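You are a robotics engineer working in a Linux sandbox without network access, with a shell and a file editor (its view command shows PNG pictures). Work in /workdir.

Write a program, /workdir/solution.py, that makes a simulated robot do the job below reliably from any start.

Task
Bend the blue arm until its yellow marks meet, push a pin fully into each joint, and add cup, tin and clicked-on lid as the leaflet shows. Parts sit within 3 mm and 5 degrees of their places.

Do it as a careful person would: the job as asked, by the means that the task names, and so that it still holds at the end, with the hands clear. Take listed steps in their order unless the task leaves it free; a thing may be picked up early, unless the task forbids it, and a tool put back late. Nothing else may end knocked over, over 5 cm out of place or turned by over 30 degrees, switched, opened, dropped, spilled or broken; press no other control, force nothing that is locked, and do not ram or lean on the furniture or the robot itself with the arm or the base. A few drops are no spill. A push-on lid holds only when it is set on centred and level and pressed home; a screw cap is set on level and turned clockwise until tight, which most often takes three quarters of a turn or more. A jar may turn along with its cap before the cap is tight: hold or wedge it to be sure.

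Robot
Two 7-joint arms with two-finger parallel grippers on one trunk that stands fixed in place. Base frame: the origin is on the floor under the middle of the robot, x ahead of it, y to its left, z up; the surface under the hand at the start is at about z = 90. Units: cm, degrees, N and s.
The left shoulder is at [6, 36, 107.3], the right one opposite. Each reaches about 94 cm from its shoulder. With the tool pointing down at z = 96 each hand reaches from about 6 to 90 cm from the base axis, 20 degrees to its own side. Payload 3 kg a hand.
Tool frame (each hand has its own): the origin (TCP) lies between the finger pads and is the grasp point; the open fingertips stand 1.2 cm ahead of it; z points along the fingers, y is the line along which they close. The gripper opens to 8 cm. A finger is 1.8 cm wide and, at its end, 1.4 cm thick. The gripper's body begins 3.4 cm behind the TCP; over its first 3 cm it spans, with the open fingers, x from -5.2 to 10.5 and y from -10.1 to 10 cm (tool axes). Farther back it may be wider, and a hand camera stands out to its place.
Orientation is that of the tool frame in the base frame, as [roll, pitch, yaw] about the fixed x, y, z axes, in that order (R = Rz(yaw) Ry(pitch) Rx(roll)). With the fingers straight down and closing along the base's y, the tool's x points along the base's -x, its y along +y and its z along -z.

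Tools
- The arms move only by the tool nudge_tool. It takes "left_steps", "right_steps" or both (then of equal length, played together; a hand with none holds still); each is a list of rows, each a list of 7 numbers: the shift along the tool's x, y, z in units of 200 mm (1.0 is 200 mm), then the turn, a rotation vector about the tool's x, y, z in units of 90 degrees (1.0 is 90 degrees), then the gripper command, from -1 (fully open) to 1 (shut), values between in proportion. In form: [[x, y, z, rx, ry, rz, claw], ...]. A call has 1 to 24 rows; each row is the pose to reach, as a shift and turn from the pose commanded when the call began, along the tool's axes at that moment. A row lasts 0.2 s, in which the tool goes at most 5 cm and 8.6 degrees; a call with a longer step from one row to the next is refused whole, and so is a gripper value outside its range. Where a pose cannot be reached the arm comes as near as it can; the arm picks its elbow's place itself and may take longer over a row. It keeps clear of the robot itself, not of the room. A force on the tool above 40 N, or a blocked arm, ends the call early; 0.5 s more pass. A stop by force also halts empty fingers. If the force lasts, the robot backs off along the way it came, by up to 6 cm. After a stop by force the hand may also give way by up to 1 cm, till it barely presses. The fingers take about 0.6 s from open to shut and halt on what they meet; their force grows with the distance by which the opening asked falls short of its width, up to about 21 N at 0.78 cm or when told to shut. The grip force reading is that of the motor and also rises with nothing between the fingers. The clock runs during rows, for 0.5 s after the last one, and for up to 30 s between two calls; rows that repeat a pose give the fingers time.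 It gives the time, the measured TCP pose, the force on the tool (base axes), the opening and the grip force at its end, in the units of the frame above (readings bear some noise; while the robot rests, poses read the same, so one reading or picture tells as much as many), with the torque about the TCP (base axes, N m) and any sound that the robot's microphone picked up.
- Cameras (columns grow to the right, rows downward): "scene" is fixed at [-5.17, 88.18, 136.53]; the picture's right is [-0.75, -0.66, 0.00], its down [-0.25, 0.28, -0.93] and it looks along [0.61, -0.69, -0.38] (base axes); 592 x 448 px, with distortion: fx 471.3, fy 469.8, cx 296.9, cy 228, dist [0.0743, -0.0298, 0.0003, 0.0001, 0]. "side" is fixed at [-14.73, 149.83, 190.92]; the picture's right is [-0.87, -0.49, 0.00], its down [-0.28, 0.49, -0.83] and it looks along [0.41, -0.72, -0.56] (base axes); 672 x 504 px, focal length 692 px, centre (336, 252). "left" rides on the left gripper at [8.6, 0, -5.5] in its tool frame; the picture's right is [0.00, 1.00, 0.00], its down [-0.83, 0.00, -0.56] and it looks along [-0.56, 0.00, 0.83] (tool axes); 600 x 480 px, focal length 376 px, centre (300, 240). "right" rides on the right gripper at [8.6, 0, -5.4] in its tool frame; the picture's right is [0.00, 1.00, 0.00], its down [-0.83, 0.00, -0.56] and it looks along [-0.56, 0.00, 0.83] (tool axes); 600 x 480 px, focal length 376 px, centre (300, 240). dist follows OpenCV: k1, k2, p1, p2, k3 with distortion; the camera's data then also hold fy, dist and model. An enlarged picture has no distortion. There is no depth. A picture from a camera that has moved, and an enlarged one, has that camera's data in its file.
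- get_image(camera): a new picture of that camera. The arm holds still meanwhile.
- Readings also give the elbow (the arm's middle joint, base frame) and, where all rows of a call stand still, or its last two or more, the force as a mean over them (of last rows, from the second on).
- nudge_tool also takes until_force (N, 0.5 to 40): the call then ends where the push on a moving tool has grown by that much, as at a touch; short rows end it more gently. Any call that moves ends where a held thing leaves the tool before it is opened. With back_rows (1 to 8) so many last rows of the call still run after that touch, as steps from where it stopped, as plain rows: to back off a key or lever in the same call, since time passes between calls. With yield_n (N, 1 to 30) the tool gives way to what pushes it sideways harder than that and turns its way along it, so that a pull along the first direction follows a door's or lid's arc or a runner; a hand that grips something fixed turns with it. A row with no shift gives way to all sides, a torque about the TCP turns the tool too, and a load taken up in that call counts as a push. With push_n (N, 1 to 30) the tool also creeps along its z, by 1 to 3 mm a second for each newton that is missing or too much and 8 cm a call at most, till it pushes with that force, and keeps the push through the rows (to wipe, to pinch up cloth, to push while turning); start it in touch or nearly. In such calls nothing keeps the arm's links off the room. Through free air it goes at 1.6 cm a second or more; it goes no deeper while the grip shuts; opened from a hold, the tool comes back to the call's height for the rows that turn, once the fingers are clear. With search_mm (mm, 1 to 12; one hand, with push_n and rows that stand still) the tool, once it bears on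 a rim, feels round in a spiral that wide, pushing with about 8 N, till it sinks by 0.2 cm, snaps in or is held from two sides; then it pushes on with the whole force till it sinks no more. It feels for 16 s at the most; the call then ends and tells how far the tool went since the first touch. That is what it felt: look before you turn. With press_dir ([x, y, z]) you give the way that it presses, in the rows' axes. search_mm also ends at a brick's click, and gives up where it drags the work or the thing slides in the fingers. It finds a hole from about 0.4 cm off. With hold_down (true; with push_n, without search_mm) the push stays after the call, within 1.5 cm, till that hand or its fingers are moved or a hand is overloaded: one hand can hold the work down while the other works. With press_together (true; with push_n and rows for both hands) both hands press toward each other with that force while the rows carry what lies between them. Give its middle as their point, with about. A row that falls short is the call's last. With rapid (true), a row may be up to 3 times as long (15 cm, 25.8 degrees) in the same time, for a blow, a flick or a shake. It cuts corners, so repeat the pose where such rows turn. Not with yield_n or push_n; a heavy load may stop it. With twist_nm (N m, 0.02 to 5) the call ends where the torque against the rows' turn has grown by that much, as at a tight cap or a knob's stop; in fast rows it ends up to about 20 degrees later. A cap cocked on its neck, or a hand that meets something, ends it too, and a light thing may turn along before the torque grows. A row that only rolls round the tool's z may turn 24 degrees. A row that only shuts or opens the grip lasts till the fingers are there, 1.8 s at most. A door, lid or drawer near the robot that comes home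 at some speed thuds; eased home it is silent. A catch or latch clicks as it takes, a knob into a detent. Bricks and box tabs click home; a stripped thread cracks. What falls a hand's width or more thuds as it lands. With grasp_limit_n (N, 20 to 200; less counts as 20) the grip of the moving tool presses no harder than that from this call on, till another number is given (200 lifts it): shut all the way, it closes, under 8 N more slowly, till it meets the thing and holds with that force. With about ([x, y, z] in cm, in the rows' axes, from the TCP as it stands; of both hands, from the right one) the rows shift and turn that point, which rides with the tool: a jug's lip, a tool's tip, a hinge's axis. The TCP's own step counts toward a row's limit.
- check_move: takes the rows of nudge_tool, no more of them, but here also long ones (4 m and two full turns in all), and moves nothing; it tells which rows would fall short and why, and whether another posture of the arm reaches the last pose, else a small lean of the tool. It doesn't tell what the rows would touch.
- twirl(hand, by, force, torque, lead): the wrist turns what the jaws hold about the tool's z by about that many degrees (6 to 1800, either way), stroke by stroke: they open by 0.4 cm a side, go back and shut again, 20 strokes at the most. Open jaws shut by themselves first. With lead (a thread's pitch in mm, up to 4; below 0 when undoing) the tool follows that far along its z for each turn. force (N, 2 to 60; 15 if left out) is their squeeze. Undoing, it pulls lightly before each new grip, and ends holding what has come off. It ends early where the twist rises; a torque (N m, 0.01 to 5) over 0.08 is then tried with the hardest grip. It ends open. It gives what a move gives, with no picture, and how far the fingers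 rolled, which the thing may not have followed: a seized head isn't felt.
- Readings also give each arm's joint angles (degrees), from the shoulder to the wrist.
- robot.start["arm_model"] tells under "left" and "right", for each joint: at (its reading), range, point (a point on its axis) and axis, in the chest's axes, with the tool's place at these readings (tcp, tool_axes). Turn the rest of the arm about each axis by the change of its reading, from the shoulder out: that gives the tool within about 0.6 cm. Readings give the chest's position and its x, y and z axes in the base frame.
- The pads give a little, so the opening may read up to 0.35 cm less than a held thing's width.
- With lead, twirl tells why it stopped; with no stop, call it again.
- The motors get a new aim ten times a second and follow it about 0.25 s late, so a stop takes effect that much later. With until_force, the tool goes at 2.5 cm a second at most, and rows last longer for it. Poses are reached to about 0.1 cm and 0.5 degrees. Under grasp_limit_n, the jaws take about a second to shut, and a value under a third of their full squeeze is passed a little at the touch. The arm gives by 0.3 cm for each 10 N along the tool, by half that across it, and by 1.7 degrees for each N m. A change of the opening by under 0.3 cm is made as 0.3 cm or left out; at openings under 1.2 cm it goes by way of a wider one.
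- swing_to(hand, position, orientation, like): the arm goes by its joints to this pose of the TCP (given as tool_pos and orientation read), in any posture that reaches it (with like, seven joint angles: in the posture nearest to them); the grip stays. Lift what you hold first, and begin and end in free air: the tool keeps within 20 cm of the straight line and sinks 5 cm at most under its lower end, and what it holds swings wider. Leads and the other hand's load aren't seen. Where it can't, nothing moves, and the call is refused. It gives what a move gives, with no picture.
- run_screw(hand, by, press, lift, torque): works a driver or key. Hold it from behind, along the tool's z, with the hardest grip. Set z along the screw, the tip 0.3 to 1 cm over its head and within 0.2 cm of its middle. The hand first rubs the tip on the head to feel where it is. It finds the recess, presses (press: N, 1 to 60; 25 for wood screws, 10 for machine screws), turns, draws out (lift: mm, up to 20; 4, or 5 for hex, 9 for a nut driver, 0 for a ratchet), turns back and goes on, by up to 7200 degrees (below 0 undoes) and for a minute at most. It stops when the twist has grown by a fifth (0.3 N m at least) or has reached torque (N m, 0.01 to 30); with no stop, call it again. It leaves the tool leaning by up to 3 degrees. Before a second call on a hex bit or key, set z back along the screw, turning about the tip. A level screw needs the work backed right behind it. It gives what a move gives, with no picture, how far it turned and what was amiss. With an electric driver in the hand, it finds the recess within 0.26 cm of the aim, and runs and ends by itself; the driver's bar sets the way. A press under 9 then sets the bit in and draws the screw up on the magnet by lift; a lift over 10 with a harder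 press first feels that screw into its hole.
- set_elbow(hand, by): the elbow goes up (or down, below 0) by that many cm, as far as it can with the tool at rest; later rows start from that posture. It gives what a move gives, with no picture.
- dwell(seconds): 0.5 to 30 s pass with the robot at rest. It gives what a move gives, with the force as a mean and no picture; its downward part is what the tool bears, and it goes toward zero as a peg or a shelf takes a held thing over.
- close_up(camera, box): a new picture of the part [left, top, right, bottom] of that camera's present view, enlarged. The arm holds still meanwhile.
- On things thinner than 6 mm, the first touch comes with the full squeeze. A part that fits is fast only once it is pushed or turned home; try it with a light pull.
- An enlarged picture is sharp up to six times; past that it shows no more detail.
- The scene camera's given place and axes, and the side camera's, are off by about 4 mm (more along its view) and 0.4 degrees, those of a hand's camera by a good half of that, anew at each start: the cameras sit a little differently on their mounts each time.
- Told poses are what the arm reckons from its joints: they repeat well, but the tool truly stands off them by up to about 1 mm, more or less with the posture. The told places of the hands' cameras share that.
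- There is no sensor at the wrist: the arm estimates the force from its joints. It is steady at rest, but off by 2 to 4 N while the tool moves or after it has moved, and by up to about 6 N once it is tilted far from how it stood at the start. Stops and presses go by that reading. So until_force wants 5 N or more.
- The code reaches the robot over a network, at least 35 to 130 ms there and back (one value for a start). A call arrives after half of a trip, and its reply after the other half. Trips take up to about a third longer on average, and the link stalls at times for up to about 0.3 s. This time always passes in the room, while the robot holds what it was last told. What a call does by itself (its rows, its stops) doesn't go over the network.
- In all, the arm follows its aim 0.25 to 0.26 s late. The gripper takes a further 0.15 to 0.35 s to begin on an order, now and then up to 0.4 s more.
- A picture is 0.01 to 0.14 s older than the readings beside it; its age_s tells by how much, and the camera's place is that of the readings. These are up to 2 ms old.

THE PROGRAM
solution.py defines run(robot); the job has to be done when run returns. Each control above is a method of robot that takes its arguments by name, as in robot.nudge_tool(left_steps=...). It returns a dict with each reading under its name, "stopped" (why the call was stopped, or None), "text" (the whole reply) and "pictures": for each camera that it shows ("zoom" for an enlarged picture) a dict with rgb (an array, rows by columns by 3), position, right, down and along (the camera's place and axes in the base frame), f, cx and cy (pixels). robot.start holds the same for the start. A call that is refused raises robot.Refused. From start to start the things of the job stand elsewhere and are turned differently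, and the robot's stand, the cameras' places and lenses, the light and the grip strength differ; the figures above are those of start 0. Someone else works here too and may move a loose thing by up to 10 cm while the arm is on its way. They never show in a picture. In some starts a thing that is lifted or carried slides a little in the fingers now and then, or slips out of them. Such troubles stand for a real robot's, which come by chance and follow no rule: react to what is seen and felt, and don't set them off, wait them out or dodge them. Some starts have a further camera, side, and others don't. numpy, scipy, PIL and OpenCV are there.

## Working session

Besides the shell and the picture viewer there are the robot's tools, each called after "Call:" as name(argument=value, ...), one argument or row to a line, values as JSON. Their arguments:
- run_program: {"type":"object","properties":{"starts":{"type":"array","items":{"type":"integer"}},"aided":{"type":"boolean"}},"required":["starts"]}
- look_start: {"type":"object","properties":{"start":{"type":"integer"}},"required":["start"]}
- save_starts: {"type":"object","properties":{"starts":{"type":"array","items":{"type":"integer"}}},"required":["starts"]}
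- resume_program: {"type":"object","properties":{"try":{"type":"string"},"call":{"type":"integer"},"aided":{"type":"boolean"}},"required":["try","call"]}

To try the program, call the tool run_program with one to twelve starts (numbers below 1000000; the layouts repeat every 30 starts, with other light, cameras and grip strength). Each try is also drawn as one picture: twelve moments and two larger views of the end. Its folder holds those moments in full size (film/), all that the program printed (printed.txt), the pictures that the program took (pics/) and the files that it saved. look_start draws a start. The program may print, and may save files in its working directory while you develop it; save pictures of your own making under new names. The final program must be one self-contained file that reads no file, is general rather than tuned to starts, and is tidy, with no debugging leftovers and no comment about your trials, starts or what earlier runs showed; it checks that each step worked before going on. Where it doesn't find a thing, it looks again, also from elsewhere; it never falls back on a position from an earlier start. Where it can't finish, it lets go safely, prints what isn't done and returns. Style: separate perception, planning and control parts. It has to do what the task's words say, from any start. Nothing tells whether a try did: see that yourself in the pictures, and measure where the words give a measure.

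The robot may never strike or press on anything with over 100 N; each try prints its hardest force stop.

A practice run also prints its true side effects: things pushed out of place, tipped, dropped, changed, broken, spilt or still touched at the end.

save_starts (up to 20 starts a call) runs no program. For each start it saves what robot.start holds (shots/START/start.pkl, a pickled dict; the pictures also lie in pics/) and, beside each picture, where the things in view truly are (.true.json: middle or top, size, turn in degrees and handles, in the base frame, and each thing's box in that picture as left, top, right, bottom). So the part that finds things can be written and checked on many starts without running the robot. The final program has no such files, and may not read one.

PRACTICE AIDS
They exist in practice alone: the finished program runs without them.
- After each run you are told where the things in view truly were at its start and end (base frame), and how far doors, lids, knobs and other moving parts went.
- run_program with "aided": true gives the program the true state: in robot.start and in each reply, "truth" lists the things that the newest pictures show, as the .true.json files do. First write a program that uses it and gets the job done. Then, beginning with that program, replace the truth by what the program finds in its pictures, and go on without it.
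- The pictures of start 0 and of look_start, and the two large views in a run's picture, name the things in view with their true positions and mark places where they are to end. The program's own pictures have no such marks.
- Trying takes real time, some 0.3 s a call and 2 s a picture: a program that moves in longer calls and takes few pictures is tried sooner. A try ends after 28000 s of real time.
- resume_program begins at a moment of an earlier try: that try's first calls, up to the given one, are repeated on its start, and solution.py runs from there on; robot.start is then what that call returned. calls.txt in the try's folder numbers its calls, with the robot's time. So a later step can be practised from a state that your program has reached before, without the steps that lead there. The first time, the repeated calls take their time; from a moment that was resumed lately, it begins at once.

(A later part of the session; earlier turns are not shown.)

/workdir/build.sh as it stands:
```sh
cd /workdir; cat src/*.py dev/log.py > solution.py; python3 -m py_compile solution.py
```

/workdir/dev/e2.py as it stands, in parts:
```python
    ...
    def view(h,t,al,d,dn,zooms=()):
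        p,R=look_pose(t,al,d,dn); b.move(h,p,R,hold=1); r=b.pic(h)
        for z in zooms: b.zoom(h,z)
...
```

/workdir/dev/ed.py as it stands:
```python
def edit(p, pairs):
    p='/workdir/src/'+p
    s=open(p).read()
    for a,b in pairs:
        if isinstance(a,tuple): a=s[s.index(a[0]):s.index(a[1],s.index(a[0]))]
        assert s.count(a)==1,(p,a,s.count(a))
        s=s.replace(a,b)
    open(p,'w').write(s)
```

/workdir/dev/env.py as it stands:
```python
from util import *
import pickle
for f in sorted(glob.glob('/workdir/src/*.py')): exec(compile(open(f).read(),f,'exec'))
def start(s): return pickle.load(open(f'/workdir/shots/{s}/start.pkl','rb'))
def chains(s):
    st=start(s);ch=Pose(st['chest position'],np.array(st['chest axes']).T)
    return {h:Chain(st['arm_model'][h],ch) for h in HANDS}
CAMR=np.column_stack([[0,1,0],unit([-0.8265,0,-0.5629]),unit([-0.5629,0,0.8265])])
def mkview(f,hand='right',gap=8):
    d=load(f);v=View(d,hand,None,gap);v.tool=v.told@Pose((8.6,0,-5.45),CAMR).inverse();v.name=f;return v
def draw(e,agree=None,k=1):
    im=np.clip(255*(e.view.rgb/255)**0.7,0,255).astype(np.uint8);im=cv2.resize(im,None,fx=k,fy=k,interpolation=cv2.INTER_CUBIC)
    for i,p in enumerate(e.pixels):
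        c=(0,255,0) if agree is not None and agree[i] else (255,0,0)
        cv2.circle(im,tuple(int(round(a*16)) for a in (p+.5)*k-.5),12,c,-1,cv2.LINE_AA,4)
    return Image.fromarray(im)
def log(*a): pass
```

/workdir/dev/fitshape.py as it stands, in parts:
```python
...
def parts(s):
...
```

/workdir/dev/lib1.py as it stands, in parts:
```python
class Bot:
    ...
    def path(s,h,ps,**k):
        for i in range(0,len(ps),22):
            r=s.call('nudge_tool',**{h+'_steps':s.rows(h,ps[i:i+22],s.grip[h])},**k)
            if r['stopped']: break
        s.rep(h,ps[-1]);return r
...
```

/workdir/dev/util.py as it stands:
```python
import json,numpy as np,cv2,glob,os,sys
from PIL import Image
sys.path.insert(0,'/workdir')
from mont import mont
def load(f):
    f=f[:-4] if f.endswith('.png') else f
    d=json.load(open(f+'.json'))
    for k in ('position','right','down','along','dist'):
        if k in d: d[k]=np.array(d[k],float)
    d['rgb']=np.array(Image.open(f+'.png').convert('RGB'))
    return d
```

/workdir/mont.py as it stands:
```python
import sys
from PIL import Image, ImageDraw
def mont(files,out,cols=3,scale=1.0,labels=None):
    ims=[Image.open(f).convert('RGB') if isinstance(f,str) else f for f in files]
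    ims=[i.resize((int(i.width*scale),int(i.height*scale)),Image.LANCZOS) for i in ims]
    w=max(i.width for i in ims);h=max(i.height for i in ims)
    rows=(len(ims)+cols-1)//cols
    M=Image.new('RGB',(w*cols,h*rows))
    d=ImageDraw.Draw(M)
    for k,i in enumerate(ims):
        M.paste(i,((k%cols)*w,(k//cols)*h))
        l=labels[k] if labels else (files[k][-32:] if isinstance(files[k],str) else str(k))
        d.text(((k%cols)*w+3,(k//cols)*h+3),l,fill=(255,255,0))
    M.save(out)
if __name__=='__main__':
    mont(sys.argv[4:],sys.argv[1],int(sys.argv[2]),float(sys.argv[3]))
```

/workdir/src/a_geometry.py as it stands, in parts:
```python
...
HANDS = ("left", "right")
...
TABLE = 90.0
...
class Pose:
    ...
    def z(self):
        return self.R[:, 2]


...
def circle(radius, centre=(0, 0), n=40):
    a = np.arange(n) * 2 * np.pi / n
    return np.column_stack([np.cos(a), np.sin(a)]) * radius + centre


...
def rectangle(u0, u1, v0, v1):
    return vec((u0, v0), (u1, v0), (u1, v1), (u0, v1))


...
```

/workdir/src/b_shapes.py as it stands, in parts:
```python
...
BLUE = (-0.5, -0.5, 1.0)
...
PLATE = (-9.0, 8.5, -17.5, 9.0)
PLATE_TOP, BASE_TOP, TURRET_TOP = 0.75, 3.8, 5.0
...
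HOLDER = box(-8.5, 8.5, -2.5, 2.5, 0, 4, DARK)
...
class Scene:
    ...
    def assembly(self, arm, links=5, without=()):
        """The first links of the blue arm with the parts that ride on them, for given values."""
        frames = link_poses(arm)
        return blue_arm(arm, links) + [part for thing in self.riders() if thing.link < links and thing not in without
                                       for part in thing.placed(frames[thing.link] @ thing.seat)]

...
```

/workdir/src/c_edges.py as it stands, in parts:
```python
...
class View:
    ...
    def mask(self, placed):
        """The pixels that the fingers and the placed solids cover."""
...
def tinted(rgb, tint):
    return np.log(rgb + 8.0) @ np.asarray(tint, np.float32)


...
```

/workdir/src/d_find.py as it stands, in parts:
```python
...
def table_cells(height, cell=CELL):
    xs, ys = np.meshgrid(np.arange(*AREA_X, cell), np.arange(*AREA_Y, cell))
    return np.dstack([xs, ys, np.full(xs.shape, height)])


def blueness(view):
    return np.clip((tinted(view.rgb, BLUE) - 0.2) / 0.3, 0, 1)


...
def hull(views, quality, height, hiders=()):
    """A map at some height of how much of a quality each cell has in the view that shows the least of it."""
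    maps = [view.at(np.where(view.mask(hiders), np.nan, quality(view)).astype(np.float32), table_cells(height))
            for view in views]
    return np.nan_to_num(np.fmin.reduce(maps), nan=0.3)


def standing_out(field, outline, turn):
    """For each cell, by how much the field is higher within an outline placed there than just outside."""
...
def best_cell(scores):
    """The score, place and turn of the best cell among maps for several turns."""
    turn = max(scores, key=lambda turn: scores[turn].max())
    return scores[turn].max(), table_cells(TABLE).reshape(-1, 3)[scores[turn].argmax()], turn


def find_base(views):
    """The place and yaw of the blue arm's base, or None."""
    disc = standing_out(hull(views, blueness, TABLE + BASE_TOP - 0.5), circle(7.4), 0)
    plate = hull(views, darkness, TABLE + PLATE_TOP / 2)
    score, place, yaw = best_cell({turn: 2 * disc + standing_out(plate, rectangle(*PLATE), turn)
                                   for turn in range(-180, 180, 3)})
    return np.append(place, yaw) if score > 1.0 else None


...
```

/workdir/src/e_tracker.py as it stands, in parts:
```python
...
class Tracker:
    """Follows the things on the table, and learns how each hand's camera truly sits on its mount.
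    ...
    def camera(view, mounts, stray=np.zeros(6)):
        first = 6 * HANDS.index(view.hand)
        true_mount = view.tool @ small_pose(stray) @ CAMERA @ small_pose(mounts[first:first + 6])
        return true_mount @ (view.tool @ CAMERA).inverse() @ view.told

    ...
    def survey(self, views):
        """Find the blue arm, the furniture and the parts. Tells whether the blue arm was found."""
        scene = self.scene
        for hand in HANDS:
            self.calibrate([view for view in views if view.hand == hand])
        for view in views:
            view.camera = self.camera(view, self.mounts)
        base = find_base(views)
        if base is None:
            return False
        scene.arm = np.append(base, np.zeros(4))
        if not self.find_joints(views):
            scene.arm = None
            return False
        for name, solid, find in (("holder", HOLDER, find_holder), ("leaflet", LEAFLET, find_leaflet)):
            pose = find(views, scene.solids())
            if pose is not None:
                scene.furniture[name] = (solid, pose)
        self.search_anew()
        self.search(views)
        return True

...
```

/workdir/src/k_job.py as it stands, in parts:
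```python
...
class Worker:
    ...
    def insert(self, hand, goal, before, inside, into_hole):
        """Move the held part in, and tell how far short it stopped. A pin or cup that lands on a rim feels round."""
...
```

```bash
cd /workdir/dev; cat > sv15.py <<'E'
from env import *
import os
sys.path.insert(0,'/workdir');from mont import mont
ims=[]
for d in ('036_start12','036_start13','036_start14','035_start30'):
    d='/workdir/runs/'+d
    fs=[f for f in sorted(os.listdir(d+'/pics')) if f.endswith(('left.png','right.png')) and not f.startswith('000')][:6]
    views=[mkview(d+'/pics/'+f,f[4:-4]) for f in fs]
    h=hull(views, blueness, TABLE + BASE_TOP - 0.5)
    ims.append(Image.fromarray((255*h[100:240,20:120]).astype(np.uint8)).resize((300,420)))
    ims.append(Image.fromarray((255*blueness(views[3])).astype(np.uint8)).resize((300,240)))
    ims.append(Image.open(d+'/pics/'+fs[3]).resize((300,240)))
mont(ims,'/tmp/m.png',6,0.7)
E
python3 sv15.py; grep -n "^BLUE\|BLUE =" ../src/*.py; cat /tmp/ih10t.txt
```

```text
../src/b_shapes.py:7:BLUE = (-0.5, -0.5, 1.0)
../src/b_shapes.py:8:NOT_BLUE = (0.5, 0.5, -1.0)
```

View /tmp/m.png

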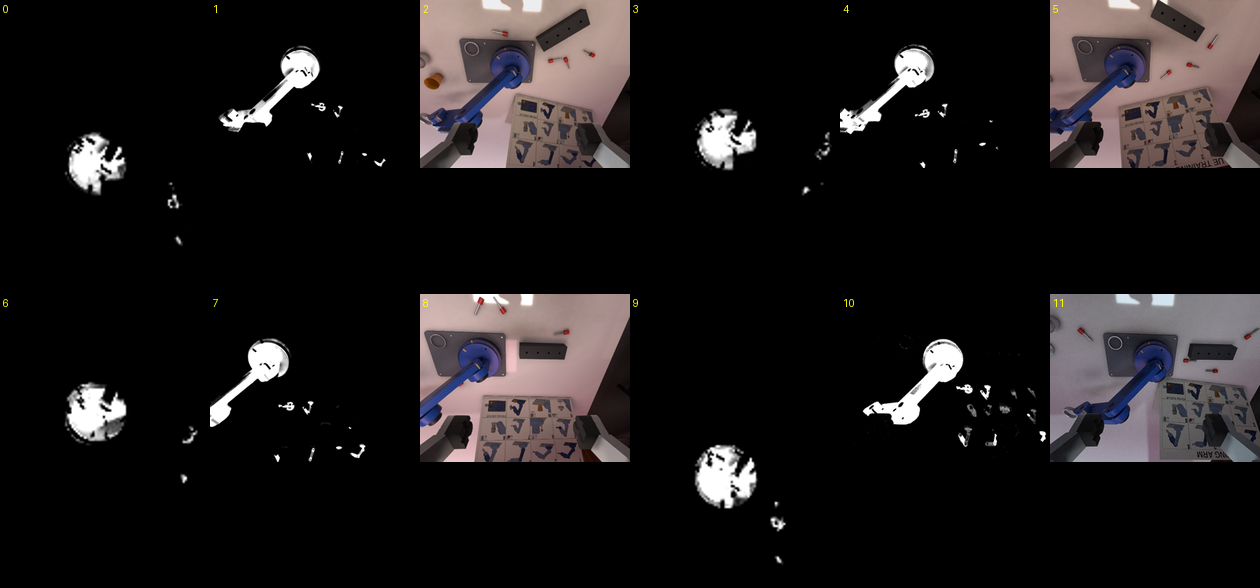

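```bash
cd /workdir; ls shots | sort -n | tr '\n' ' '; ls shots/0 shots/0/pics; cat shots/0/pics/000_left.true.json | head -c 900; cat dev/util.py
```

```text
0 1 2 3 4 5 6 7 8 9 10 11 shots/0:
pics
start.pkl

shots/0/pics:
000_left.json
000_left.png
000_left.true.json
000_right.json
000_right.png
000_right.true.json
000_scene.json
000_scene.png
000_scene.true.json
000_side.json
000_side.png
000_side.true.json
{"time_s": 0.0, "things": [{"name": "red locking pin", "centre": [48.0, 55.5, 90.8], "size": [1.6, 1.6, 5.4], "yaw": 44.0, "tilt": 90, "foot_top_z": [90.0, 91.6], "box": [418, 21, 485, 83]}, {"name": "red locking pin", "centre": [64.1, 44.1, 90.8], "size": [1.6, 1.6, 5.4], "yaw": 178.0, "tilt": 90, "foot_top_z": [90.0, 91.6], "box": [280, 216, 333, 232]}, {"name": "red locking pin", "centre": [59.4, 33.7, 90.8], "size": [1.6, 1.6, 5.4], "yaw": 0.0, "tilt": 90, "foot_top_z": [90.0, 91.6], "box": [168, 175, 227, 191]}, {"name": "red locking pin", "centre": [50.5, -4.6, 90.8], "size": [1.6, 1.6, 5.4], "yaw": -49.0, "tilt": 90, "foot_top_z": [90.0, 91.6]}, {"name": "small shaker tin", "centre": [46.9, -13.7, 93.5], "size": [4.7, 4.7, 7.0], "yaw": -75.0, "tilt": 0, "foot_top_z": [90.0, 97.0]}, {"name": "small orange cup", "centre": [44.6, -31.4, 92.6], "size": [5.1, 5.0, 5.2], "yaw": 42.0, "timport json,numpy as np,cv2,glob,os,sys
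from PIL import Image
sys.path.insert(0,'/workdir')
from mont import mont
def load(f):
    f=f[:-4] if f.endswith('.png') else f
    d=json.load(open(f+'.json'))
    for k in ('position','right','down','along','dist'):
        if k in d: d[k]=np.array(d[k],float)
    d['rgb']=np.array(Image.open(f+'.png').convert('RGB'))
    return d
```

Call:
save_starts(
  starts=[120,121,122,123,124,125,126,127,128,129,130,131,132,133,134,135,136,137,150,151],
)

```text
shots/120: start.pkl, pics/000_scene.true.json, pics/000_right.true.json, pics/000_left.true.json, pics/000_side.true.json
shots/121: start.pkl, pics/000_scene.true.json, pics/000_right.true.json, pics/000_left.true.json, pics/000_side.true.json
shots/122: start.pkl, pics/000_scene.true.json, pics/000_right.true.json, pics/000_left.true.json, pics/000_side.true.json
shots/123: start.pkl, pics/000_scene.true.json, pics/000_right.true.json, pics/000_left.true.json, pics/000_side.true.json
shots/124: start.pkl, pics/000_scene.true.json, pics/000_right.true.json, pics/000_left.true.json, pics/000_side.true.json
shots/125: start.pkl, pics/000_scene.true.json, pics/000_right.true.json, pics/000_left.true.json, pics/000_side.true.json
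shots/126: start.pkl, pics/000_scene.true.json, pics/000_right.true.json, pics/000_left.true.json, pics/000_side.true.json
shots/127: start.pkl, pics/000_scene.true.json, pics/000_right.true.json, pics/000_left.true.json, pics/000_side.true.json
shots/128: start.pkl, pics/000_scene.true.json, pics/000_right.true.json, pics/000_left.true.json, pics/000_side.true.json
shots/129: start.pkl, pics/000_scene.true.json, pics/000_right.true.json, pics/000_left.true.json, pics/000_side.true.json
shots/130: start.pkl, pics/000_scene.true.json, pics/000_right.true.json, pics/000_left.true.json, pics/000_side.true.json
shots/131: start.pkl, pics/000_scene.true.json, pics/000_right.true.json, pics/000_left.true.json, pics/000_side.true.json
shots/132: start.pkl, pics/000_scene.true.json, pics/000_right.true.json, pics/000_left.true.json, pics/000_side.true.json
shots/133: start.pkl, pics/000_scene.true.json, pics/000_right.true.json, pics/000_left.true.json, pics/000_side.true.json
shots/134: start.pkl, pics/000_scene.true.json, pics/000_right.true.json, pics/000_left.true.json, pics/000_side.true.json
shots/135: start.pkl, pics/000_scene.true.json, pics/000_right.true.json, pics/000_left.true.json, pics/000_side.true.json
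shots/136: start.pkl, pics/000_scene.true.json, pics/000_right.true.json, pics/000_left.true.json, pics/000_side.true.json
shots/137: start.pkl, pics/000_scene.true.json, pics/000_right.true.json, pics/000_left.true.json, pics/000_side.true.json
shots/150: start.pkl, pics/000_scene.true.json, pics/000_right.true.json, pics/000_left.true.json, pics/000_side.true.json
shots/151: start.pkl, pics/000_scene.true.json, pics/000_right.true.json, pics/000_left.true.json, pics/000_side.true.json
```

```bash
cd /workdir/dev; cat > cast.py <<'E'
from env import *
np.set_printoptions(linewidth=200,suppress=True,precision=2)
for s in sorted(int(x) for x in os.listdir('/workdir/shots')):
  for hand in HANDS:
    f=f'/workdir/shots/{s}/pics/000_{hand}.png';v=mkview(f,hand);T=json.load(open(f[:-4]+'.true.json'))['things']
    r,y,b=tinted(v.rgb,(1,-1,0)),tinted(v.rgb,(0,1,-1)),tinted(v.rgb,BLUE)
    out='%3d %-5s L%3d med r%5.2f y%5.2f b%5.2f'%(s,hand,np.median(v.rgb),np.median(r),np.median(y),np.median(b))
    scale = v.f * max(0.5, -v.camera.z[2]) / (v.camera.p[2] - TABLE)
    free=~v.mask([])
    pc=cv2.GaussianBlur(np.float32(free&(r>.65)&(y<.4)),(0,0),.5*scale)/.3;cc=cv2.GaussianBlur(np.float32(free&(r>.25)&(y>.5)),(0,0),1.8*scale)/.2
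    for t in T:
        if 'box' not in t: continue
        l,tp,rr,bt=t['box'];sl=np.s_[max(tp,0):bt,max(l,0):rr]
        if l<3 or tp<3 or rr>597 or bt>330: continue
        if 'locking' in t['name']:
            m=r[sl]>np.median(r)+.5
            if m.sum()>30: out+=' | pin %.1f r%.2f y%.2f'%(pc[sl].max(),np.median(r[sl][m]),np.median(y[sl][m]))
        if 'cup' in t['name']:
            m=y[sl]>np.median(y)+.4
            if m.sum()>30: out+=' | CUP %.1f r%.2f y%.2f'%(cc[sl].max(),np.median(r[sl][m]),np.median(y[sl][m]))
    print(out)
E
OMP_NUM_THREADS=1 python3 cast.py; cat /tmp/ih10t.txt
```

```text
  0 left  L135 med r 0.02 y-0.06 b 0.04 | pin 3.2 r1.14 y0.02 | pin 2.7 r1.10 y0.00 | pin 2.5 r0.98 y-0.01
  0 right L143 med r 0.18 y-0.03 b-0.06
  1 left  L115 med r 0.19 y 0.03 b-0.13 | pin 2.6 r1.26 y0.08 | pin 3.1 r1.29 y0.12
  1 right L137 med r 0.20 y 0.01 b-0.12
  2 left  L140 med r 0.08 y-0.02 b-0.03 | pin 3.2 r1.33 y0.11
  2 right L132 med r 0.13 y 0.01 b-0.08
  3 left  L106 med r 0.13 y-0.01 b-0.06 | pin 2.7 r1.27 y0.07
  3 right L144 med r 0.15 y-0.02 b-0.06 | CUP 4.1 r0.65 y1.19
  4 left  L161 med r 0.12 y 0.00 b-0.07 | pin 3.0 r1.19 y0.07 | pin 2.7 r1.24 y0.06
  4 right L150 med r 0.19 y 0.00 b-0.10
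  5 left  L103 med r 0.15 y-0.04 b-0.04 | pin 2.7 r1.35 y0.03 | pin 3.2 r1.29 y0.06 | pin 2.8 r1.19 y0.00
  5 right L127 med r 0.13 y-0.05 b-0.02 | CUP 3.1 r0.66 y1.25
  6 left  L109 med r 0.14 y-0.04 b-0.03 | pin 2.5 r1.09 y-0.04
  6 right L118 med r 0.12 y-0.03 b-0.03 | pin 2.9 r1.22 y0.04 | CUP 3.3 r0.62 y1.22
  7 left  L120 med r 0.11 y 0.00 b-0.07 | pin 2.9 r1.23 y0.04 | pin 3.1 r1.24 y0.06
  7 right L139 med r 0.07 y-0.03 b-0.01 | CUP 3.1 r0.54 y1.19
  8 left  L123 med r 0.14 y 0.00 b-0.07 | pin 2.7 r1.25 y0.06
  8 right L156 med r 0.13 y-0.05 b-0.02 | CUP 3.7 r0.64 y1.32
  9 left  L100 med r 0.13 y-0.01 b-0.06 | pin 2.9 r1.34 y0.09
  9 right L125 med r 0.17 y-0.06 b-0.03
 10 left  L 84 med r 0.12 y-0.02 b-0.05
 10 right L114 med r 0.16 y-0.02 b-0.07
 11 left  L104 med r 0.13 y 0.00 b-0.08 | pin 3.1 r1.28 y0.10 | pin 3.2 r1.22 y0.07
 11 right L142 med r 0.13 y 0.00 b-0.08 | CUP 3.3 r0.59 y1.48
120 left  L 99 med r 0.11 y-0.01 b-0.05 | pin 3.1 r1.26 y0.06 | pin 2.7 r1.26 y0.06 | pin 2.5 r1.10 y0.03
120 right L114 med r 0.12 y-0.04 b-0.03 | pin 3.1 r1.14 y0.03
121 left  L 92 med r 0.09 y-0.05 b-0.00 | pin 2.7 r1.18 y0.00 | pin 3.1 r1.26 y0.03
121 right L105 med r 0.17 y 0.02 b-0.11
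122 left  L112 med r 0.17 y 0.03 b-0.12 | pin 3.1 r1.43 y0.17 | pin 3.2 r1.27 y0.15
122 right L126 med r 0.17 y 0.02 b-0.12
123 left  L 92 med r 0.19 y 0.03 b-0.13 | pin 2.9 r1.31 y0.13
123 right L125 med r 0.16 y 0.00 b-0.09
124 left  L 91 med r 0.14 y 0.03 b-0.11 | pin 3.2 r1.25 y0.15 | pin 2.8 r1.21 y0.09 | pin 2.5 r1.24 y0.09
124 right L126 med r 0.21 y 0.03 b-0.14 | CUP 3.5 r0.67 y1.24
125 left  L107 med r 0.04 y-0.01 b-0.02 | pin 2.4 r1.27 y0.08 | pin 3.0 r1.14 y0.08 | pin 2.6 r1.22 y0.03
125 right L122 med r 0.12 y 0.02 b-0.09 | CUP 3.8 r0.63 y1.14
126 left  L 87 med r 0.15 y-0.01 b-0.07 | pin 2.6 r1.07 y0.02
126 right L113 med r 0.12 y 0.01 b-0.07 | CUP 3.5 r0.59 y1.16
127 left  L128 med r 0.17 y 0.01 b-0.10 | pin 2.4 r1.27 y0.05 | pin 3.0 r1.36 y0.08
127 right L132 med r 0.16 y-0.01 b-0.08 | CUP 3.7 r0.64 y1.39
128 left  L117 med r 0.14 y 0.02 b-0.10 | pin 3.0 r1.24 y0.10 | pin 2.7 r1.12 y0.08
128 right L137 med r 0.15 y-0.03 b-0.06 | CUP 3.7 r0.63 y1.39
129 left  L 97 med r 0.22 y 0.04 b-0.15 | pin 2.8 r1.45 y0.17
129 right L104 med r 0.20 y-0.02 b-0.08
130 left  L104 med r 0.15 y-0.02 b-0.06 | pin 2.9 r1.18 y0.02 | pin 3.1 r1.19 y0.03
130 right L148 med r 0.15 y 0.00 b-0.08
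131 left  L113 med r 0.16 y 0.04 b-0.12 | pin 3.3 r1.23 y0.13 | pin 2.9 r1.26 y0.13 | pin 3.1 r1.28 y0.14
131 right L141 med r 0.21 y 0.02 b-0.13 | CUP 3.6 r0.69 y1.47
132 left  L122 med r 0.13 y 0.00 b-0.07 | pin 3.0 r1.34 y0.10 | pin 2.9 r1.16 y0.07 | pin 3.1 r1.15 y0.08 | pin 2.8 r1.08 y0.06
132 right L133 med r 0.15 y-0.04 b-0.04 | CUP 3.3 r0.60 y1.39
133 left  L106 med r 0.14 y 0.03 b-0.10 | pin 3.0 r1.10 y0.09 | pin 3.2 r1.17 y0.09
133 right L137 med r 0.16 y 0.01 b-0.10 | CUP 4.0 r0.67 y1.48
134 left  L100 med r 0.22 y 0.02 b-0.14 | pin 3.0 r1.23 y0.08
134 right L139 med r 0.18 y-0.03 b-0.07 | pin 2.6 r1.20 y0.05 | CUP 2.8 r0.70 y1.41
135 left  L150 med r 0.06 y-0.01 b-0.04 | pin 2.3 r0.93 y0.02 | pin 3.1 r1.14 y0.09
135 right L149 med r 0.18 y 0.00 b-0.09 | CUP 4.1 r0.69 y1.23
136 left  L147 med r 0.15 y-0.01 b-0.07 | pin 3.3 r1.22 y0.08 | pin 3.2 r1.32 y0.08 | pin 2.8 r1.22 y0.04
136 right L141 med r 0.22 y 0.01 b-0.12 | CUP 3.3 r0.74 y1.36
137 left  L102 med r 0.16 y 0.01 b-0.09 | pin 2.6 r1.06 y0.04 | pin 2.8 r1.20 y0.05 | pin 3.2 r1.22 y0.10
137 right L114 med r 0.17 y-0.03 b-0.06 | CUP 3.1 r0.66 y1.25
150 left  L111 med r 0.17 y 0.01 b-0.09 | pin 3.1 r1.36 y0.13 | pin 2.7 r1.26 y0.06 | pin 2.1 r1.09 y0.04
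150 right L132 med r 0.23 y-0.01 b-0.11
151 left  L117 med r 0.14 y-0.01 b-0.06 | pin 3.2 r1.23 y0.07 | pin 2.6 r1.24 y0.04 | pin 3.1 r1.24 y0.06
151 right L111 med r 0.18 y-0.03 b-0.08 | CUP 4.4 r0.69 y1.20
turn 15 /workdir/runs/030_start35/pics/179_zoom.png [-11.73  -1.    -0.02   0.97]
turn 81 1.5/11.7 tip 0.13/1.00 y 0.06/0.15 q0.93
```

```bash
cd /workdir/dev; python3 - <<'E'
from ed import edit
edit('d_find.py',[
('''    return np.clip((tinted(view.rgb, BLUE) - 0.2) / 0.3, 0, 1)
''','''    tint = tinted(view.rgb, BLUE)
    return np.clip((tint - np.median(tint) - 0.2) / 0.3, 0, 1)
'''),
('''"""The place and yaw of the blue arm's base, or None."""''','''"""The likeliest place and yaw of the blue arm's base."""'''),
('''    score, place, yaw = best_cell({turn: 2 * disc + standing_out(plate, rectangle(*PLATE), turn)
                                   for turn in range(-180, 180, 3)})
    return np.append(place, yaw) if score > 1.0 else None
''','''    _, place, yaw = best_cell({turn: 2 * disc + standing_out(plate, rectangle(*PLATE), turn)
                               for turn in range(-180, 180, 3)})
    return np.append(place, yaw)
''')])
edit('e_tracker.py',[
('''        base = find_base(views)
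        if base is None:
            return False
        scene.arm = np.append(base, np.zeros(4))
''','''        scene.arm = np.append(find_base(views), np.zeros(4))
''')])
E
cat > sv16.py <<'E'
from env import *
import os
np.set_printoptions(linewidth=200,suppress=True,precision=2)
def sc(views):
    disc = standing_out(hull(views, blueness, TABLE + BASE_TOP - 0.5), circle(7.4), 0)
    plate = hull(views, darkness, TABLE + PLATE_TOP / 2)
    S={turn: 2 * disc + standing_out(plate, rectangle(*PLATE), turn) for turn in range(-180, 180, 3)}
    score, place, yaw = best_cell(S)
    M=np.max(list(S.values()),0);far=np.linalg.norm(table_cells(TABLE)-place,axis=2)>6
    return '%.2f next %.2f'%(score,M[far].max())
def holder(views,others):
    dark = hull(views, darkness, TABLE + 3, others)
    S={turn: standing_out(dark, HOLDER.corners[:4, :2], turn) for turn in range(0, 180, 3)}
    score, place, turn = best_cell(S)
    M=np.max(list(S.values()),0);far=np.linalg.norm(table_cells(TABLE)-place,axis=2)>10
    return 'holder %.2f next %.2f'%(score,M[far].max())
for d in sorted(glob.glob('/workdir/runs/03[3-6]_*'))+sorted(glob.glob('/workdir/runs/02[89]_*')):
    fs=[f for f in sorted(os.listdir(d+'/pics')) if f.endswith(('left.png','right.png')) and not f.startswith('000')][:6]
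    if len(fs)<6 or int(fs[0][:3])>15: continue
    views=[mkview(d+'/pics/'+f,f[4:-4]) for f in fs]
    tr=Tracker();ok=tr.survey(views)
    print(d[-12:],sc(views),ok,'%.2f'%tr.last.parts[1][:5].min(),holder(views,tr.scene.assembly(tr.scene.arm)),list(tr.scene.furniture),''.join(t.kind[0] for t in tr.scene.things),flush=True)
E
OMP_NUM_THREADS=1 timeout 570 python3 sv16.py
```

```text
/035_start30 1.51 next 0.46 True 0.86 holder 0.82 next 0.36 ['holder', 'leaflet'] cpppptl
/036_start12 1.37 next 0.46 True 0.82 holder 0.85 next 0.34 ['holder', 'leaflet'] cpppptl
/036_start13 1.37 next 0.43 True 0.81 holder 0.81 next 0.36 ['holder', 'leaflet'] cppptl
/036_start14 1.38 next 0.44 True 0.80 holder 0.83 next 0.35 ['holder', 'leaflet'] cpppptl
/036_start15 1.48 next 0.47 True 0.81 holder 0.84 next 0.38 ['holder', 'leaflet'] cpppptl
/036_start16 1.68 next 0.43 True 0.80 holder 0.95 next 0.34 ['holder', 'leaflet'] cpppptl
/036_start17 1.46 next 0.53 True 0.82 holder 0.82 next 0.37 ['holder', 'leaflet'] cpppptl
s/028_start0 1.45 next 0.44 True 0.84 holder 0.88 next 0.36 ['holder', 'leaflet'] cpppptl
s/028_start5 1.40 next 0.39 True 0.83 holder 0.79 next 0.35 ['holder', 'leaflet'] cpppptl
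s/028_start6 1.64 next 0.42 True 0.86 holder 0.93 next 0.35 ['holder', 'leaflet'] cpppptl
s/028_start7 1.64 next 0.42 True 0.83 holder 0.92 next 0.36 ['holder', 'leaflet'] cpppptl
/029_start30 1.51 next 0.47 True 0.86 holder 0.82 next 0.35 ['holder', 'leaflet'] cpppptl
/029_start32 1.57 next 0.41 True 0.76 holder 0.95 next 0.37 ['holder', 'leaflet'] cpppptl
```

```bash
cd /workdir; sh build.sh; cat dev/log.py
```

```text
def log(*items):
    def f(x):
        if isinstance(x, np.ndarray): return "[" + " ".join(f"{v:.2f}" if abs(x).max() < 130 and len(x) != 7 else f"{v:.0f}" for v in x) + "]"
        if isinstance(x, (float, np.floating)): return f"{x:.2f}"
        if isinstance(x, (list, tuple)): return "(" + " ".join(f(v) for v in x) + ")"
        return str(x)
    with open("log.txt", "a") as out: out.write(" ".join(f(x) for x in items) + "\n")


def truth(readings, thing, tool):
    best = None
    for t in readings.get("truth") or []:
        if t["name"].endswith(thing.kind):
            c = np.array(t["centre"], float)
            if np.linalg.norm(c - thing.middle) < 6:
                R = spin(Z * t["yaw"]) @ spin(X * t["tilt"])
                best = (tool.inverse()(c), t["yaw"], t["tilt"], "model mid", tool.inverse()(thing.pose(Z * {"pin": 1.8, "tin": 3.5, "lid": 1.7, "cup": 2.6}[thing.kind])))
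    return best


def truth_arm(readings):
    T = {t["name"]: t.get("now") for t in readings.get("truth") or []}
    return [T.get("blue " + k, "-") for k in ("turret", "upper arm", "forearm", "wrist")] if T else ""
```

Call:
run_program(
  starts=[14,44,42,43,45,46,47,61],
  aided=true,
)

```text
start 14: the program ran to its end; ended at 1385 s after 463 calls; force stops 1, the hardest at 40 N; side effects: none; picture: runs/039_start14/film.png
truly, at the start (base frame, cm): red locking pin middle [41.0, 10.8, 90.8], turned 128.0 degrees; red locking pin middle [41.6, 4.4, 90.8], turned -120.0 degrees; red locking pin middle [48.6, 32.5, 90.8], turned -167.0 degrees; red locking pin middle [71.5, -7.6, 90.8], turned -140.0 degrees; small shaker tin middle [50.3, -47.5, 93.5], turned 75.0 degrees; small orange cup middle [47.6, -30.0, 92.6], turned 158.0 degrees; small shaker lid middle [41.8, -38.3, 91.7], turned -115.0 degrees; blue wrist middle [70.9, -20.6, 105.1], turned to 45.0 degrees (shut -45.0, open 75.0); blue forearm middle [69.1, -12.6, 108.7], turned to -60.0 degrees (shut -90.0, open 15.0); blue upper arm middle [60.6, -2.6, 105.8], turned to 30.0 degrees (shut -30.0, open 45.0); blue turret middle [59.0, 3.8, 96.9], turned to 30.0 degrees (shut -45.0, open 60.0); pin holder middle [55.0, 26.0, 92.0], turned -90.0 degrees; leaflet middle [87.9, 22.4, 103.3], turned -93.0 degrees
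truly, at the end (base frame, cm): red locking pin middle [57.3, -1.8, 118.2], turned -94.0 degrees; red locking pin middle [55.5, 8.2, 94.1], turned 57.0 degrees; red locking pin middle [57.2, 3.8, 102.4], turned -89.0 degrees; red locking pin middle [57.4, -10.3, 106.8], turned -88.0 degrees; small shaker tin middle [57.5, -17.0, 104.8], turned 121.0 degrees; small orange cup middle [47.5, -29.8, 92.6], turned 157.0 degrees; small shaker lid middle [31.8, -34.0, 91.6], turned -81.0 degrees
truly, parts that move: blue wrist turns from -45 (shut) to 75 (open) degrees: 45 at the start, 0 to 45 on the way, 0.2 at the end; blue forearm turns from -90 (shut) to 15 (open) degrees: -60 at the start, -60 to 0.5 on the way, 0.5 at the end; blue upper arm turns from -30 (shut) to 45 (open) degrees: 30 at the start, -0.3 to 30 on the way, 0.2 at the end; blue turret turns from -45 (shut) to 60 (open) degrees: 30 at the start, -0.2 to 30.3 on the way, 1 at the end
Lid: a swing was stopped: stopped (right hand): the held thing left the tool; the commanded pose is now the measured one.
Lid: the lid slipped out of the fingers.
Lid: the lid is not where it was.
Lid: there is no way to bring the lid to its place.
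Lid: there is no way to bring the lid to its place.
Lid: there is no way to bring the lid to its place.
Lid: there is no way to bring the lid to its place.
Lid: the lid is not where it was.
Lid: there is no way to bring the lid to its place.
Lid: the lid is not where it was.
Not done: lid, cup.

start 44: the program ran to its end; ended at 938 s after 408 calls; force stops 0; side effects: none; picture: runs/039_start44/film.png
truly, at the start (base frame, cm): red locking pin middle [41.0, 10.8, 90.8], turned 128.0 degrees; red locking pin middle [41.6, 4.4, 90.8], turned -120.0 degrees; red locking pin middle [48.6, 32.5, 90.8], turned -167.0 degrees; red locking pin middle [71.5, -7.6, 90.8], turned -140.0 degrees; small shaker tin middle [50.3, -47.5, 93.5], turned 75.0 degrees; small orange cup middle [47.6, -30.0, 92.6], turned 158.0 degrees; small shaker lid middle [41.8, -38.3, 91.7], turned -115.0 degrees; blue upper arm middle [60.6, -2.6, 105.8], turned to 30.0 degrees (shut -30.0, open 45.0); blue wrist middle [70.9, -20.6, 105.1], turned to 45.0 degrees (shut -45.0, open 75.0); blue turret middle [59.0, 3.8, 96.9], turned to 30.0 degrees (shut -45.0, open 60.0); blue forearm middle [69.1, -12.6, 108.7], turned to -60.0 degrees (shut -90.0, open 15.0); pin holder middle [55.0, 26.0, 92.0], turned -90.0 degrees; leaflet middle [87.9, 22.4, 103.3], turned -93.0 degrees
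truly, at the end (base frame, cm): red locking pin middle [57.0, -1.8, 118.2], turned -92.0 degrees; red locking pin middle [55.6, 8.2, 94.1], turned 57.0 degrees; red locking pin middle [57.1, 3.8, 102.4], turned -90.0 degrees; red locking pin middle [57.1, -10.4, 106.8], turned -90.0 degrees; small shaker tin middle [57.2, -17.0, 104.9], turned -80.0 degrees; small orange cup middle [52.7, -10.0, 93.4], turned 53.0 degrees; small shaker lid middle [57.2, -17.0, 109.3], turned -87.0 degrees
truly, parts that move: blue upper arm turns from -30 (shut) to 45 (open) degrees: 30 at the start, -0.1 to 30.1 on the way, 0.4 at the end; blue wrist turns from -45 (shut) to 75 (open) degrees: 45 at the start, -0.2 to 45.1 on the way, 0.1 at the end; blue turret turns from -45 (shut) to 60 (open) degrees: 30 at the start, -0.2 to 30 on the way, -0.2 at the end; blue forearm turns from -90 (shut) to 15 (open) degrees: -60 at the start, -60 to 4.4 on the way, -0 at the end
Tin: the tin slipped out of the fingers.
Tin: the tin is not where it was.
Lid: the lid slipped out of the fingers.
Done.

start 42: the program ran to its end; ended at 776 s after 355 calls; force stops 0; side effects: none; picture: runs/039_start42/film.png
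truly, at the start (base frame, cm): red locking pin middle [53.2, 43.5, 90.8], turned 158.0 degrees; red locking pin middle [57.6, 35.9, 90.8], turned -58.0 degrees; red locking pin middle [47.0, 9.9, 90.8], turned 170.0 degrees; red locking pin middle [56.3, 30.7, 90.8], turned 14.0 degrees; small shaker tin middle [56.7, -17.1, 93.5], turned 24.0 degrees; small orange cup middle [64.7, -14.7, 92.6], turned 96.0 degrees; small shaker lid middle [43.5, -30.4, 91.7], turned 7.0 degrees; blue wrist middle [70.9, -10.6, 105.1], turned to 45.0 degrees (shut -45.0, open 75.0); blue forearm middle [69.1, -2.6, 108.7], turned to -60.0 degrees (shut -90.0, open 15.0); blue upper arm middle [60.6, 7.4, 105.8], turned to 30.0 degrees (shut -30.0, open 45.0); pin holder middle [45.4, 30.6, 92.0], turned -56.0 degrees; blue turret middle [59.0, 13.8, 96.9], turned to 30.0 degrees (shut -45.0, open 60.0)
truly, at the end (base frame, cm): red locking pin middle [55.6, 18.2, 94.1], turned 11.0 degrees; red locking pin middle [57.1, 13.8, 102.3], turned -90.0 degrees; red locking pin middle [57.2, -0.3, 106.9], turned -91.0 degrees; red locking pin middle [57.2, 8.3, 118.2], turned -89.0 degrees; small shaker tin middle [57.5, -7.0, 105.1], turned 21.0 degrees; small orange cup middle [52.7, 0.0, 93.4], turned 63.0 degrees; small shaker lid middle [57.5, -7.0, 109.5], turned -6.0 degrees
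truly, parts that move: blue wrist turns from -45 (shut) to 75 (open) degrees: 45 at the start, -0.8 to 45.1 on the way, -0.7 at the end; blue forearm turns from -90 (shut) to 15 (open) degrees: -60 at the start, -60 to 4.7 on the way, 0 at the end; blue upper arm turns from -30 (shut) to 45 (open) degrees: 30 at the start, -0.1 to 30 on the way, -0 at the end; blue turret turns from -45 (shut) to 60 (open) degrees: 30 at the start, -0.4 to 30 on the way, 0.4 at the end
Cup: the cup slipped out of the fingers.
Done.

start 43: the program ran to its end; ended at 938 s after 452 calls; force stops 1, the hardest at 40 N; side effects: none; picture: runs/039_start43/film.png
truly, at the start (base frame, cm): red locking pin middle [49.3, 40.3, 90.8], turned 68.0 degrees; red locking pin middle [29.0, 26.1, 90.8], turned 73.0 degrees; red locking pin middle [63.3, 24.1, 90.8], turned -135.0 degrees; red locking pin middle [59.0, 34.8, 90.8], turned -14.0 degrees; small shaker tin middle [51.4, -24.1, 93.5], turned 176.0 degrees; small orange cup middle [55.0, -35.8, 92.6], turned 128.0 degrees; small shaker lid middle [65.8, -22.4, 91.7], turned 55.0 degrees; blue forearm middle [69.1, -7.6, 108.7], turned to -60.0 degrees (shut -90.0, open 15.0); blue wrist middle [70.9, -15.6, 105.1], turned to 45.0 degrees (shut -45.0, open 75.0); blue upper arm middle [60.6, 2.4, 105.8], turned to 30.0 degrees (shut -30.0, open 45.0); blue turret middle [59.0, 8.8, 96.9], turned to 30.0 degrees (shut -45.0, open 60.0); pin holder middle [43.2, 25.8, 92.0], turned -113.0 degrees; leaflet middle [84.2, 26.3, 103.3], turned -73.0 degrees
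truly, at the end (base frame, cm): red locking pin middle [57.4, -5.5, 106.6], turned -88.0 degrees; red locking pin middle [57.1, 8.8, 102.4], turned -89.0 degrees; red locking pin middle [55.5, 13.2, 94.1], turned 12.0 degrees; red locking pin middle [57.2, 3.0, 118.1], turned -89.0 degrees; small shaker tin middle [57.6, -11.9, 104.4], turned -147.0 degrees; small orange cup middle [52.8, -5.0, 93.4], turned 68.0 degrees; small shaker lid middle [57.6, -12.1, 108.8], turned 28.0 degrees
truly, parts that move: blue forearm turns from -90 (shut) to 15 (open) degrees: -60 at the start, -60 to 5.2 on the way, 0.3 at the end; blue wrist turns from -45 (shut) to 75 (open) degrees: 45 at the start, -0.8 to 45.1 on the way, 1.2 at the end; blue upper arm turns from -30 (shut) to 45 (open) degrees: 30 at the start, 0 to 30 on the way, 1 at the end; blue turret turns from -45 (shut) to 60 (open) degrees: 30 at the start, -0.9 to 30.2 on the way, 1.1 at the end
Lid: the lid did not click.
Done.

start 45: the program ran to its end; ended at 1096 s after 479 calls; force stops 2, the hardest at 40 N; side effects: none; picture: runs/039_start45/film.png
truly, at the start (base frame, cm): red locking pin middle [71.7, 24.4, 90.8], turned -173.0 degrees; red locking pin middle [40.2, 34.3, 90.8], turned 22.0 degrees; red locking pin middle [47.9, 37.0, 90.8], turned 10.0 degrees; red locking pin middle [39.3, 11.4, 90.8], turned -120.0 degrees; small shaker tin middle [56.8, -15.8, 93.5], turned 58.0 degrees; small orange cup middle [57.3, -24.8, 92.6], turned 54.0 degrees; small shaker lid middle [43.0, -17.4, 91.7], turned 171.0 degrees; blue wrist middle [70.9, -5.6, 105.1], turned to 45.0 degrees (shut -45.0, open 75.0); blue forearm middle [69.1, 2.4, 108.7], turned to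 -60.0 degrees (shut -90.0, open 15.0); blue upper arm middle [60.6, 12.4, 105.8], turned to 30.0 degrees (shut -30.0, open 45.0); blue turret middle [59.0, 18.8, 96.9], turned to 30.0 degrees (shut -45.0, open 60.0); pin holder middle [55.0, 41.0, 92.0], turned -90.0 degrees
truly, at the end (base frame, cm): red locking pin middle [57.1, 4.7, 106.8], turned -90.0 degrees; red locking pin middle [57.1, 18.8, 102.4], turned -91.0 degrees; red locking pin middle [57.1, 13.3, 118.2], turned -89.0 degrees; red locking pin middle [55.6, 23.2, 94.1], turned 34.0 degrees; small shaker tin middle [57.3, -2.1, 104.9], turned 73.0 degrees; small orange cup middle [52.8, 5.0, 93.4], turned 85.0 degrees; small shaker lid middle [57.3, -2.1, 109.3], turned -160.0 degrees; pin holder middle [55.0, 41.0, 92.0], turned -90.0 degrees
truly, parts that move: blue wrist turns from -45 (shut) to 75 (open) degrees: 45 at the start, -0.6 to 45.1 on the way, -0.1 at the end; blue forearm turns from -90 (shut) to 15 (open) degrees: -60 at the start, -60 to 4.5 on the way, 0.2 at the end; blue upper arm turns from -30 (shut) to 45 (open) degrees: 30 at the start, -6.6 to 30.2 on the way, 0.2 at the end; blue turret turns from -45 (shut) to 60 (open) degrees: 30 at the start, -0 to 30.4 on the way, -0 at the end
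Turret pin: a swing was stopped: stopped (right hand): the force on the tool passed its limit at 40 N (the readings are from after the stop); the commanded pose is now the measured one.
Turret pin: the pin did not go in.
Turret pin: the pin did not go in.
Turret pin: the pin did not go in.
Done.

start 46: the program ran to its end; ended at 780 s after 361 calls; force stops 0; side effects: none; picture: runs/039_start46/film.png
truly, at the start (base frame, cm): red locking pin middle [46.9, 24.7, 90.8], turned 7.0 degrees; red locking pin middle [57.3, 51.9, 90.8], turned -90.0 degrees; red locking pin middle [68.1, 28.9, 90.8], turned 17.0 degrees; red locking pin middle [46.6, 32.6, 90.8], turned 108.0 degrees; small shaker tin middle [50.7, -29.7, 93.5], turned -134.0 degrees; small orange cup middle [66.2, -20.5, 92.6], turned 86.0 degrees; small shaker lid middle [61.6, -29.9, 91.7], turned -11.0 degrees; blue upper arm middle [65.6, 7.4, 105.8], turned to 30.0 degrees (shut -30.0, open 45.0); blue wrist middle [75.9, -10.6, 105.1], turned to 45.0 degrees (shut -45.0, open 75.0); blue turret middle [64.0, 13.8, 96.9], turned to 30.0 degrees (shut -45.0, open 60.0); blue forearm middle [74.1, -2.6, 108.7], turned to -60.0 degrees (shut -90.0, open 15.0); pin holder middle [60.0, 36.0, 92.0], turned -90.0 degrees
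truly, at the end (base frame, cm): red locking pin middle [60.6, 18.2, 94.1], turned -169.0 degrees; red locking pin middle [62.1, 8.2, 118.2], turned -91.0 degrees; red locking pin middle [62.1, -0.4, 106.8], turned -90.0 degrees; red locking pin middle [62.1, 13.8, 102.4], turned -91.0 degrees; small shaker tin middle [62.2, -7.1, 104.9], turned -88.0 degrees; small orange cup middle [57.8, 0.0, 93.4], turned -40.0 degrees; small shaker lid middle [62.2, -7.2, 109.3], turned 18.0 degrees
truly, parts that move: blue upper arm turns from -30 (shut) to 45 (open) degrees: 30 at the start, -0.3 to 30.1 on the way, 0.3 at the end; blue wrist turns from -45 (shut) to 75 (open) degrees: 45 at the start, -0.7 to 45.1 on the way, 0.1 at the end; blue turret turns from -45 (shut) to 60 (open) degrees: 30 at the start, -0.2 to 30.4 on the way, -0.2 at the end; blue forearm turns from -90 (shut) to 15 (open) degrees: -60 at the start, -60 to 4.5 on the way, 0.1 at the end
Turret pin: the pin is not where it was.
Cup: the cup slipped out of the fingers.
Done.

start 47: the program ran to its end; ended at 871 s after 385 calls; force stops 1, the hardest at 40 N; side effects: none; picture: runs/039_start47/film.png
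truly, at the start (base frame, cm): red locking pin middle [42.3, 7.1, 90.8], turned -140.0 degrees; red locking pin middle [66.3, 12.4, 90.8], turned 5.0 degrees; red locking pin middle [65.2, 18.9, 90.8], turned -80.0 degrees; red locking pin middle [43.4, -2.4, 90.8], turned -159.0 degrees; small shaker tin middle [64.1, -50.8, 93.5], turned 128.0 degrees; small orange cup middle [57.9, -32.9, 92.6], turned -5.0 degrees; small shaker lid middle [38.5, -32.7, 91.7], turned -55.0 degrees; blue upper arm middle [60.6, -7.6, 105.8], turned to 30.0 degrees (shut -30.0, open 45.0); blue turret middle [59.0, -1.2, 96.9], turned to 30.0 degrees (shut -45.0, open 60.0); pin holder middle [55.0, 21.0, 92.0], turned -90.0 degrees; blue wrist middle [70.9, -25.6, 105.1], turned to 45.0 degrees (shut -45.0, open 75.0); leaflet middle [83.3, 26.9, 103.3], turned -92.0 degrees; blue forearm middle [69.1, -17.6, 108.7], turned to -60.0 degrees (shut -90.0, open 15.0)
truly, at the end (base frame, cm): red locking pin middle [55.5, 3.2, 94.1], turned 35.0 degrees; red locking pin middle [57.4, -15.5, 106.8], turned -88.0 degrees; red locking pin middle [57.2, -6.8, 118.2], turned -89.0 degrees; red locking pin middle [57.1, -1.2, 102.4], turned -90.0 degrees; small shaker tin middle [57.7, -22.0, 104.7], turned -143.0 degrees; small orange cup middle [52.8, -15.0, 93.4], turned -66.0 degrees; small shaker lid middle [57.7, -22.1, 109.1], turned -86.0 degrees
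truly, parts that move: blue upper arm turns from -30 (shut) to 45 (open) degrees: 30 at the start, -0.4 to 30 on the way, 0.5 at the end; blue turret turns from -45 (shut) to 60 (open) degrees: 30 at the start, -0.2 to 30.3 on the way, 1.1 at the end; blue wrist turns from -45 (shut) to 75 (open) degrees: 45 at the start, -0.2 to 45 on the way, 1.2 at the end; blue forearm turns from -90 (shut) to 15 (open) degrees: -60 at the start, -60 to 4.5 on the way, -0 at the end
Turret pin: a swing was stopped: stopped (right hand): the force on the tool passed its limit at 40 N (the readings are from after the stop); the commanded pose is now the measured one.
Done.

start 61: the program ran to its end; ended at 756 s after 346 calls; force stops 0; side effects: none; picture: runs/039_start61/film.png
truly, at the start (base frame, cm): red locking pin middle [49.3, 34.1, 90.8], turned -120.0 degrees; red locking pin middle [66.8, 23.2, 90.8], turned 108.0 degrees; red locking pin middle [45.9, 44.4, 90.8], turned 107.0 degrees; red locking pin middle [57.0, 49.9, 90.8], turned -131.0 degrees; small shaker tin middle [50.2, -27.0, 93.5], turned 150.0 degrees; small orange cup middle [58.2, -44.5, 92.6], turned -43.0 degrees; small shaker lid middle [62.9, -25.0, 91.7], turned 82.0 degrees; blue forearm middle [74.1, -7.6, 108.7], turned to -60.0 degrees (shut -90.0, open 15.0); blue wrist middle [75.9, -15.6, 105.1], turned to 45.0 degrees (shut -45.0, open 75.0); blue upper arm middle [65.6, 2.4, 105.8], turned to 30.0 degrees (shut -30.0, open 45.0); pin holder middle [60.0, 31.0, 92.0], turned -90.0 degrees; blue turret middle [64.0, 8.8, 96.9], turned to 30.0 degrees (shut -45.0, open 60.0); leaflet middle [87.7, 25.7, 103.3], turned -83.0 degrees
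truly, at the end (base frame, cm): red locking pin middle [62.1, 3.3, 118.2], turned -91.0 degrees; red locking pin middle [62.1, -5.3, 106.8], turned -90.0 degrees; red locking pin middle [62.1, 8.8, 102.4], turned -90.0 degrees; red locking pin middle [60.6, 13.2, 94.1], turned -34.0 degrees; small shaker tin middle [62.1, -11.9, 104.9], turned -169.0 degrees; small orange cup middle [57.8, -4.9, 93.4], turned -88.0 degrees; small shaker lid middle [62.1, -12.0, 109.3], turned 93.0 degrees
truly, parts that move: blue forearm turns from -90 (shut) to 15 (open) degrees: -60 at the start, -60 to 4.6 on the way, 0.2 at the end; blue wrist turns from -45 (shut) to 75 (open) degrees: 45 at the start, -0.6 to 45 on the way, 0 at the end; blue upper arm turns from -30 (shut) to 45 (open) degrees: 30 at the start, 0 to 30.4 on the way, 0.3 at the end; blue turret turns from -45 (shut) to 60 (open) degrees: 30 at the start, -0.5 to 30.5 on the way, -0.1 at the end
Turret pin: the pin is not where it was.
Done.
```

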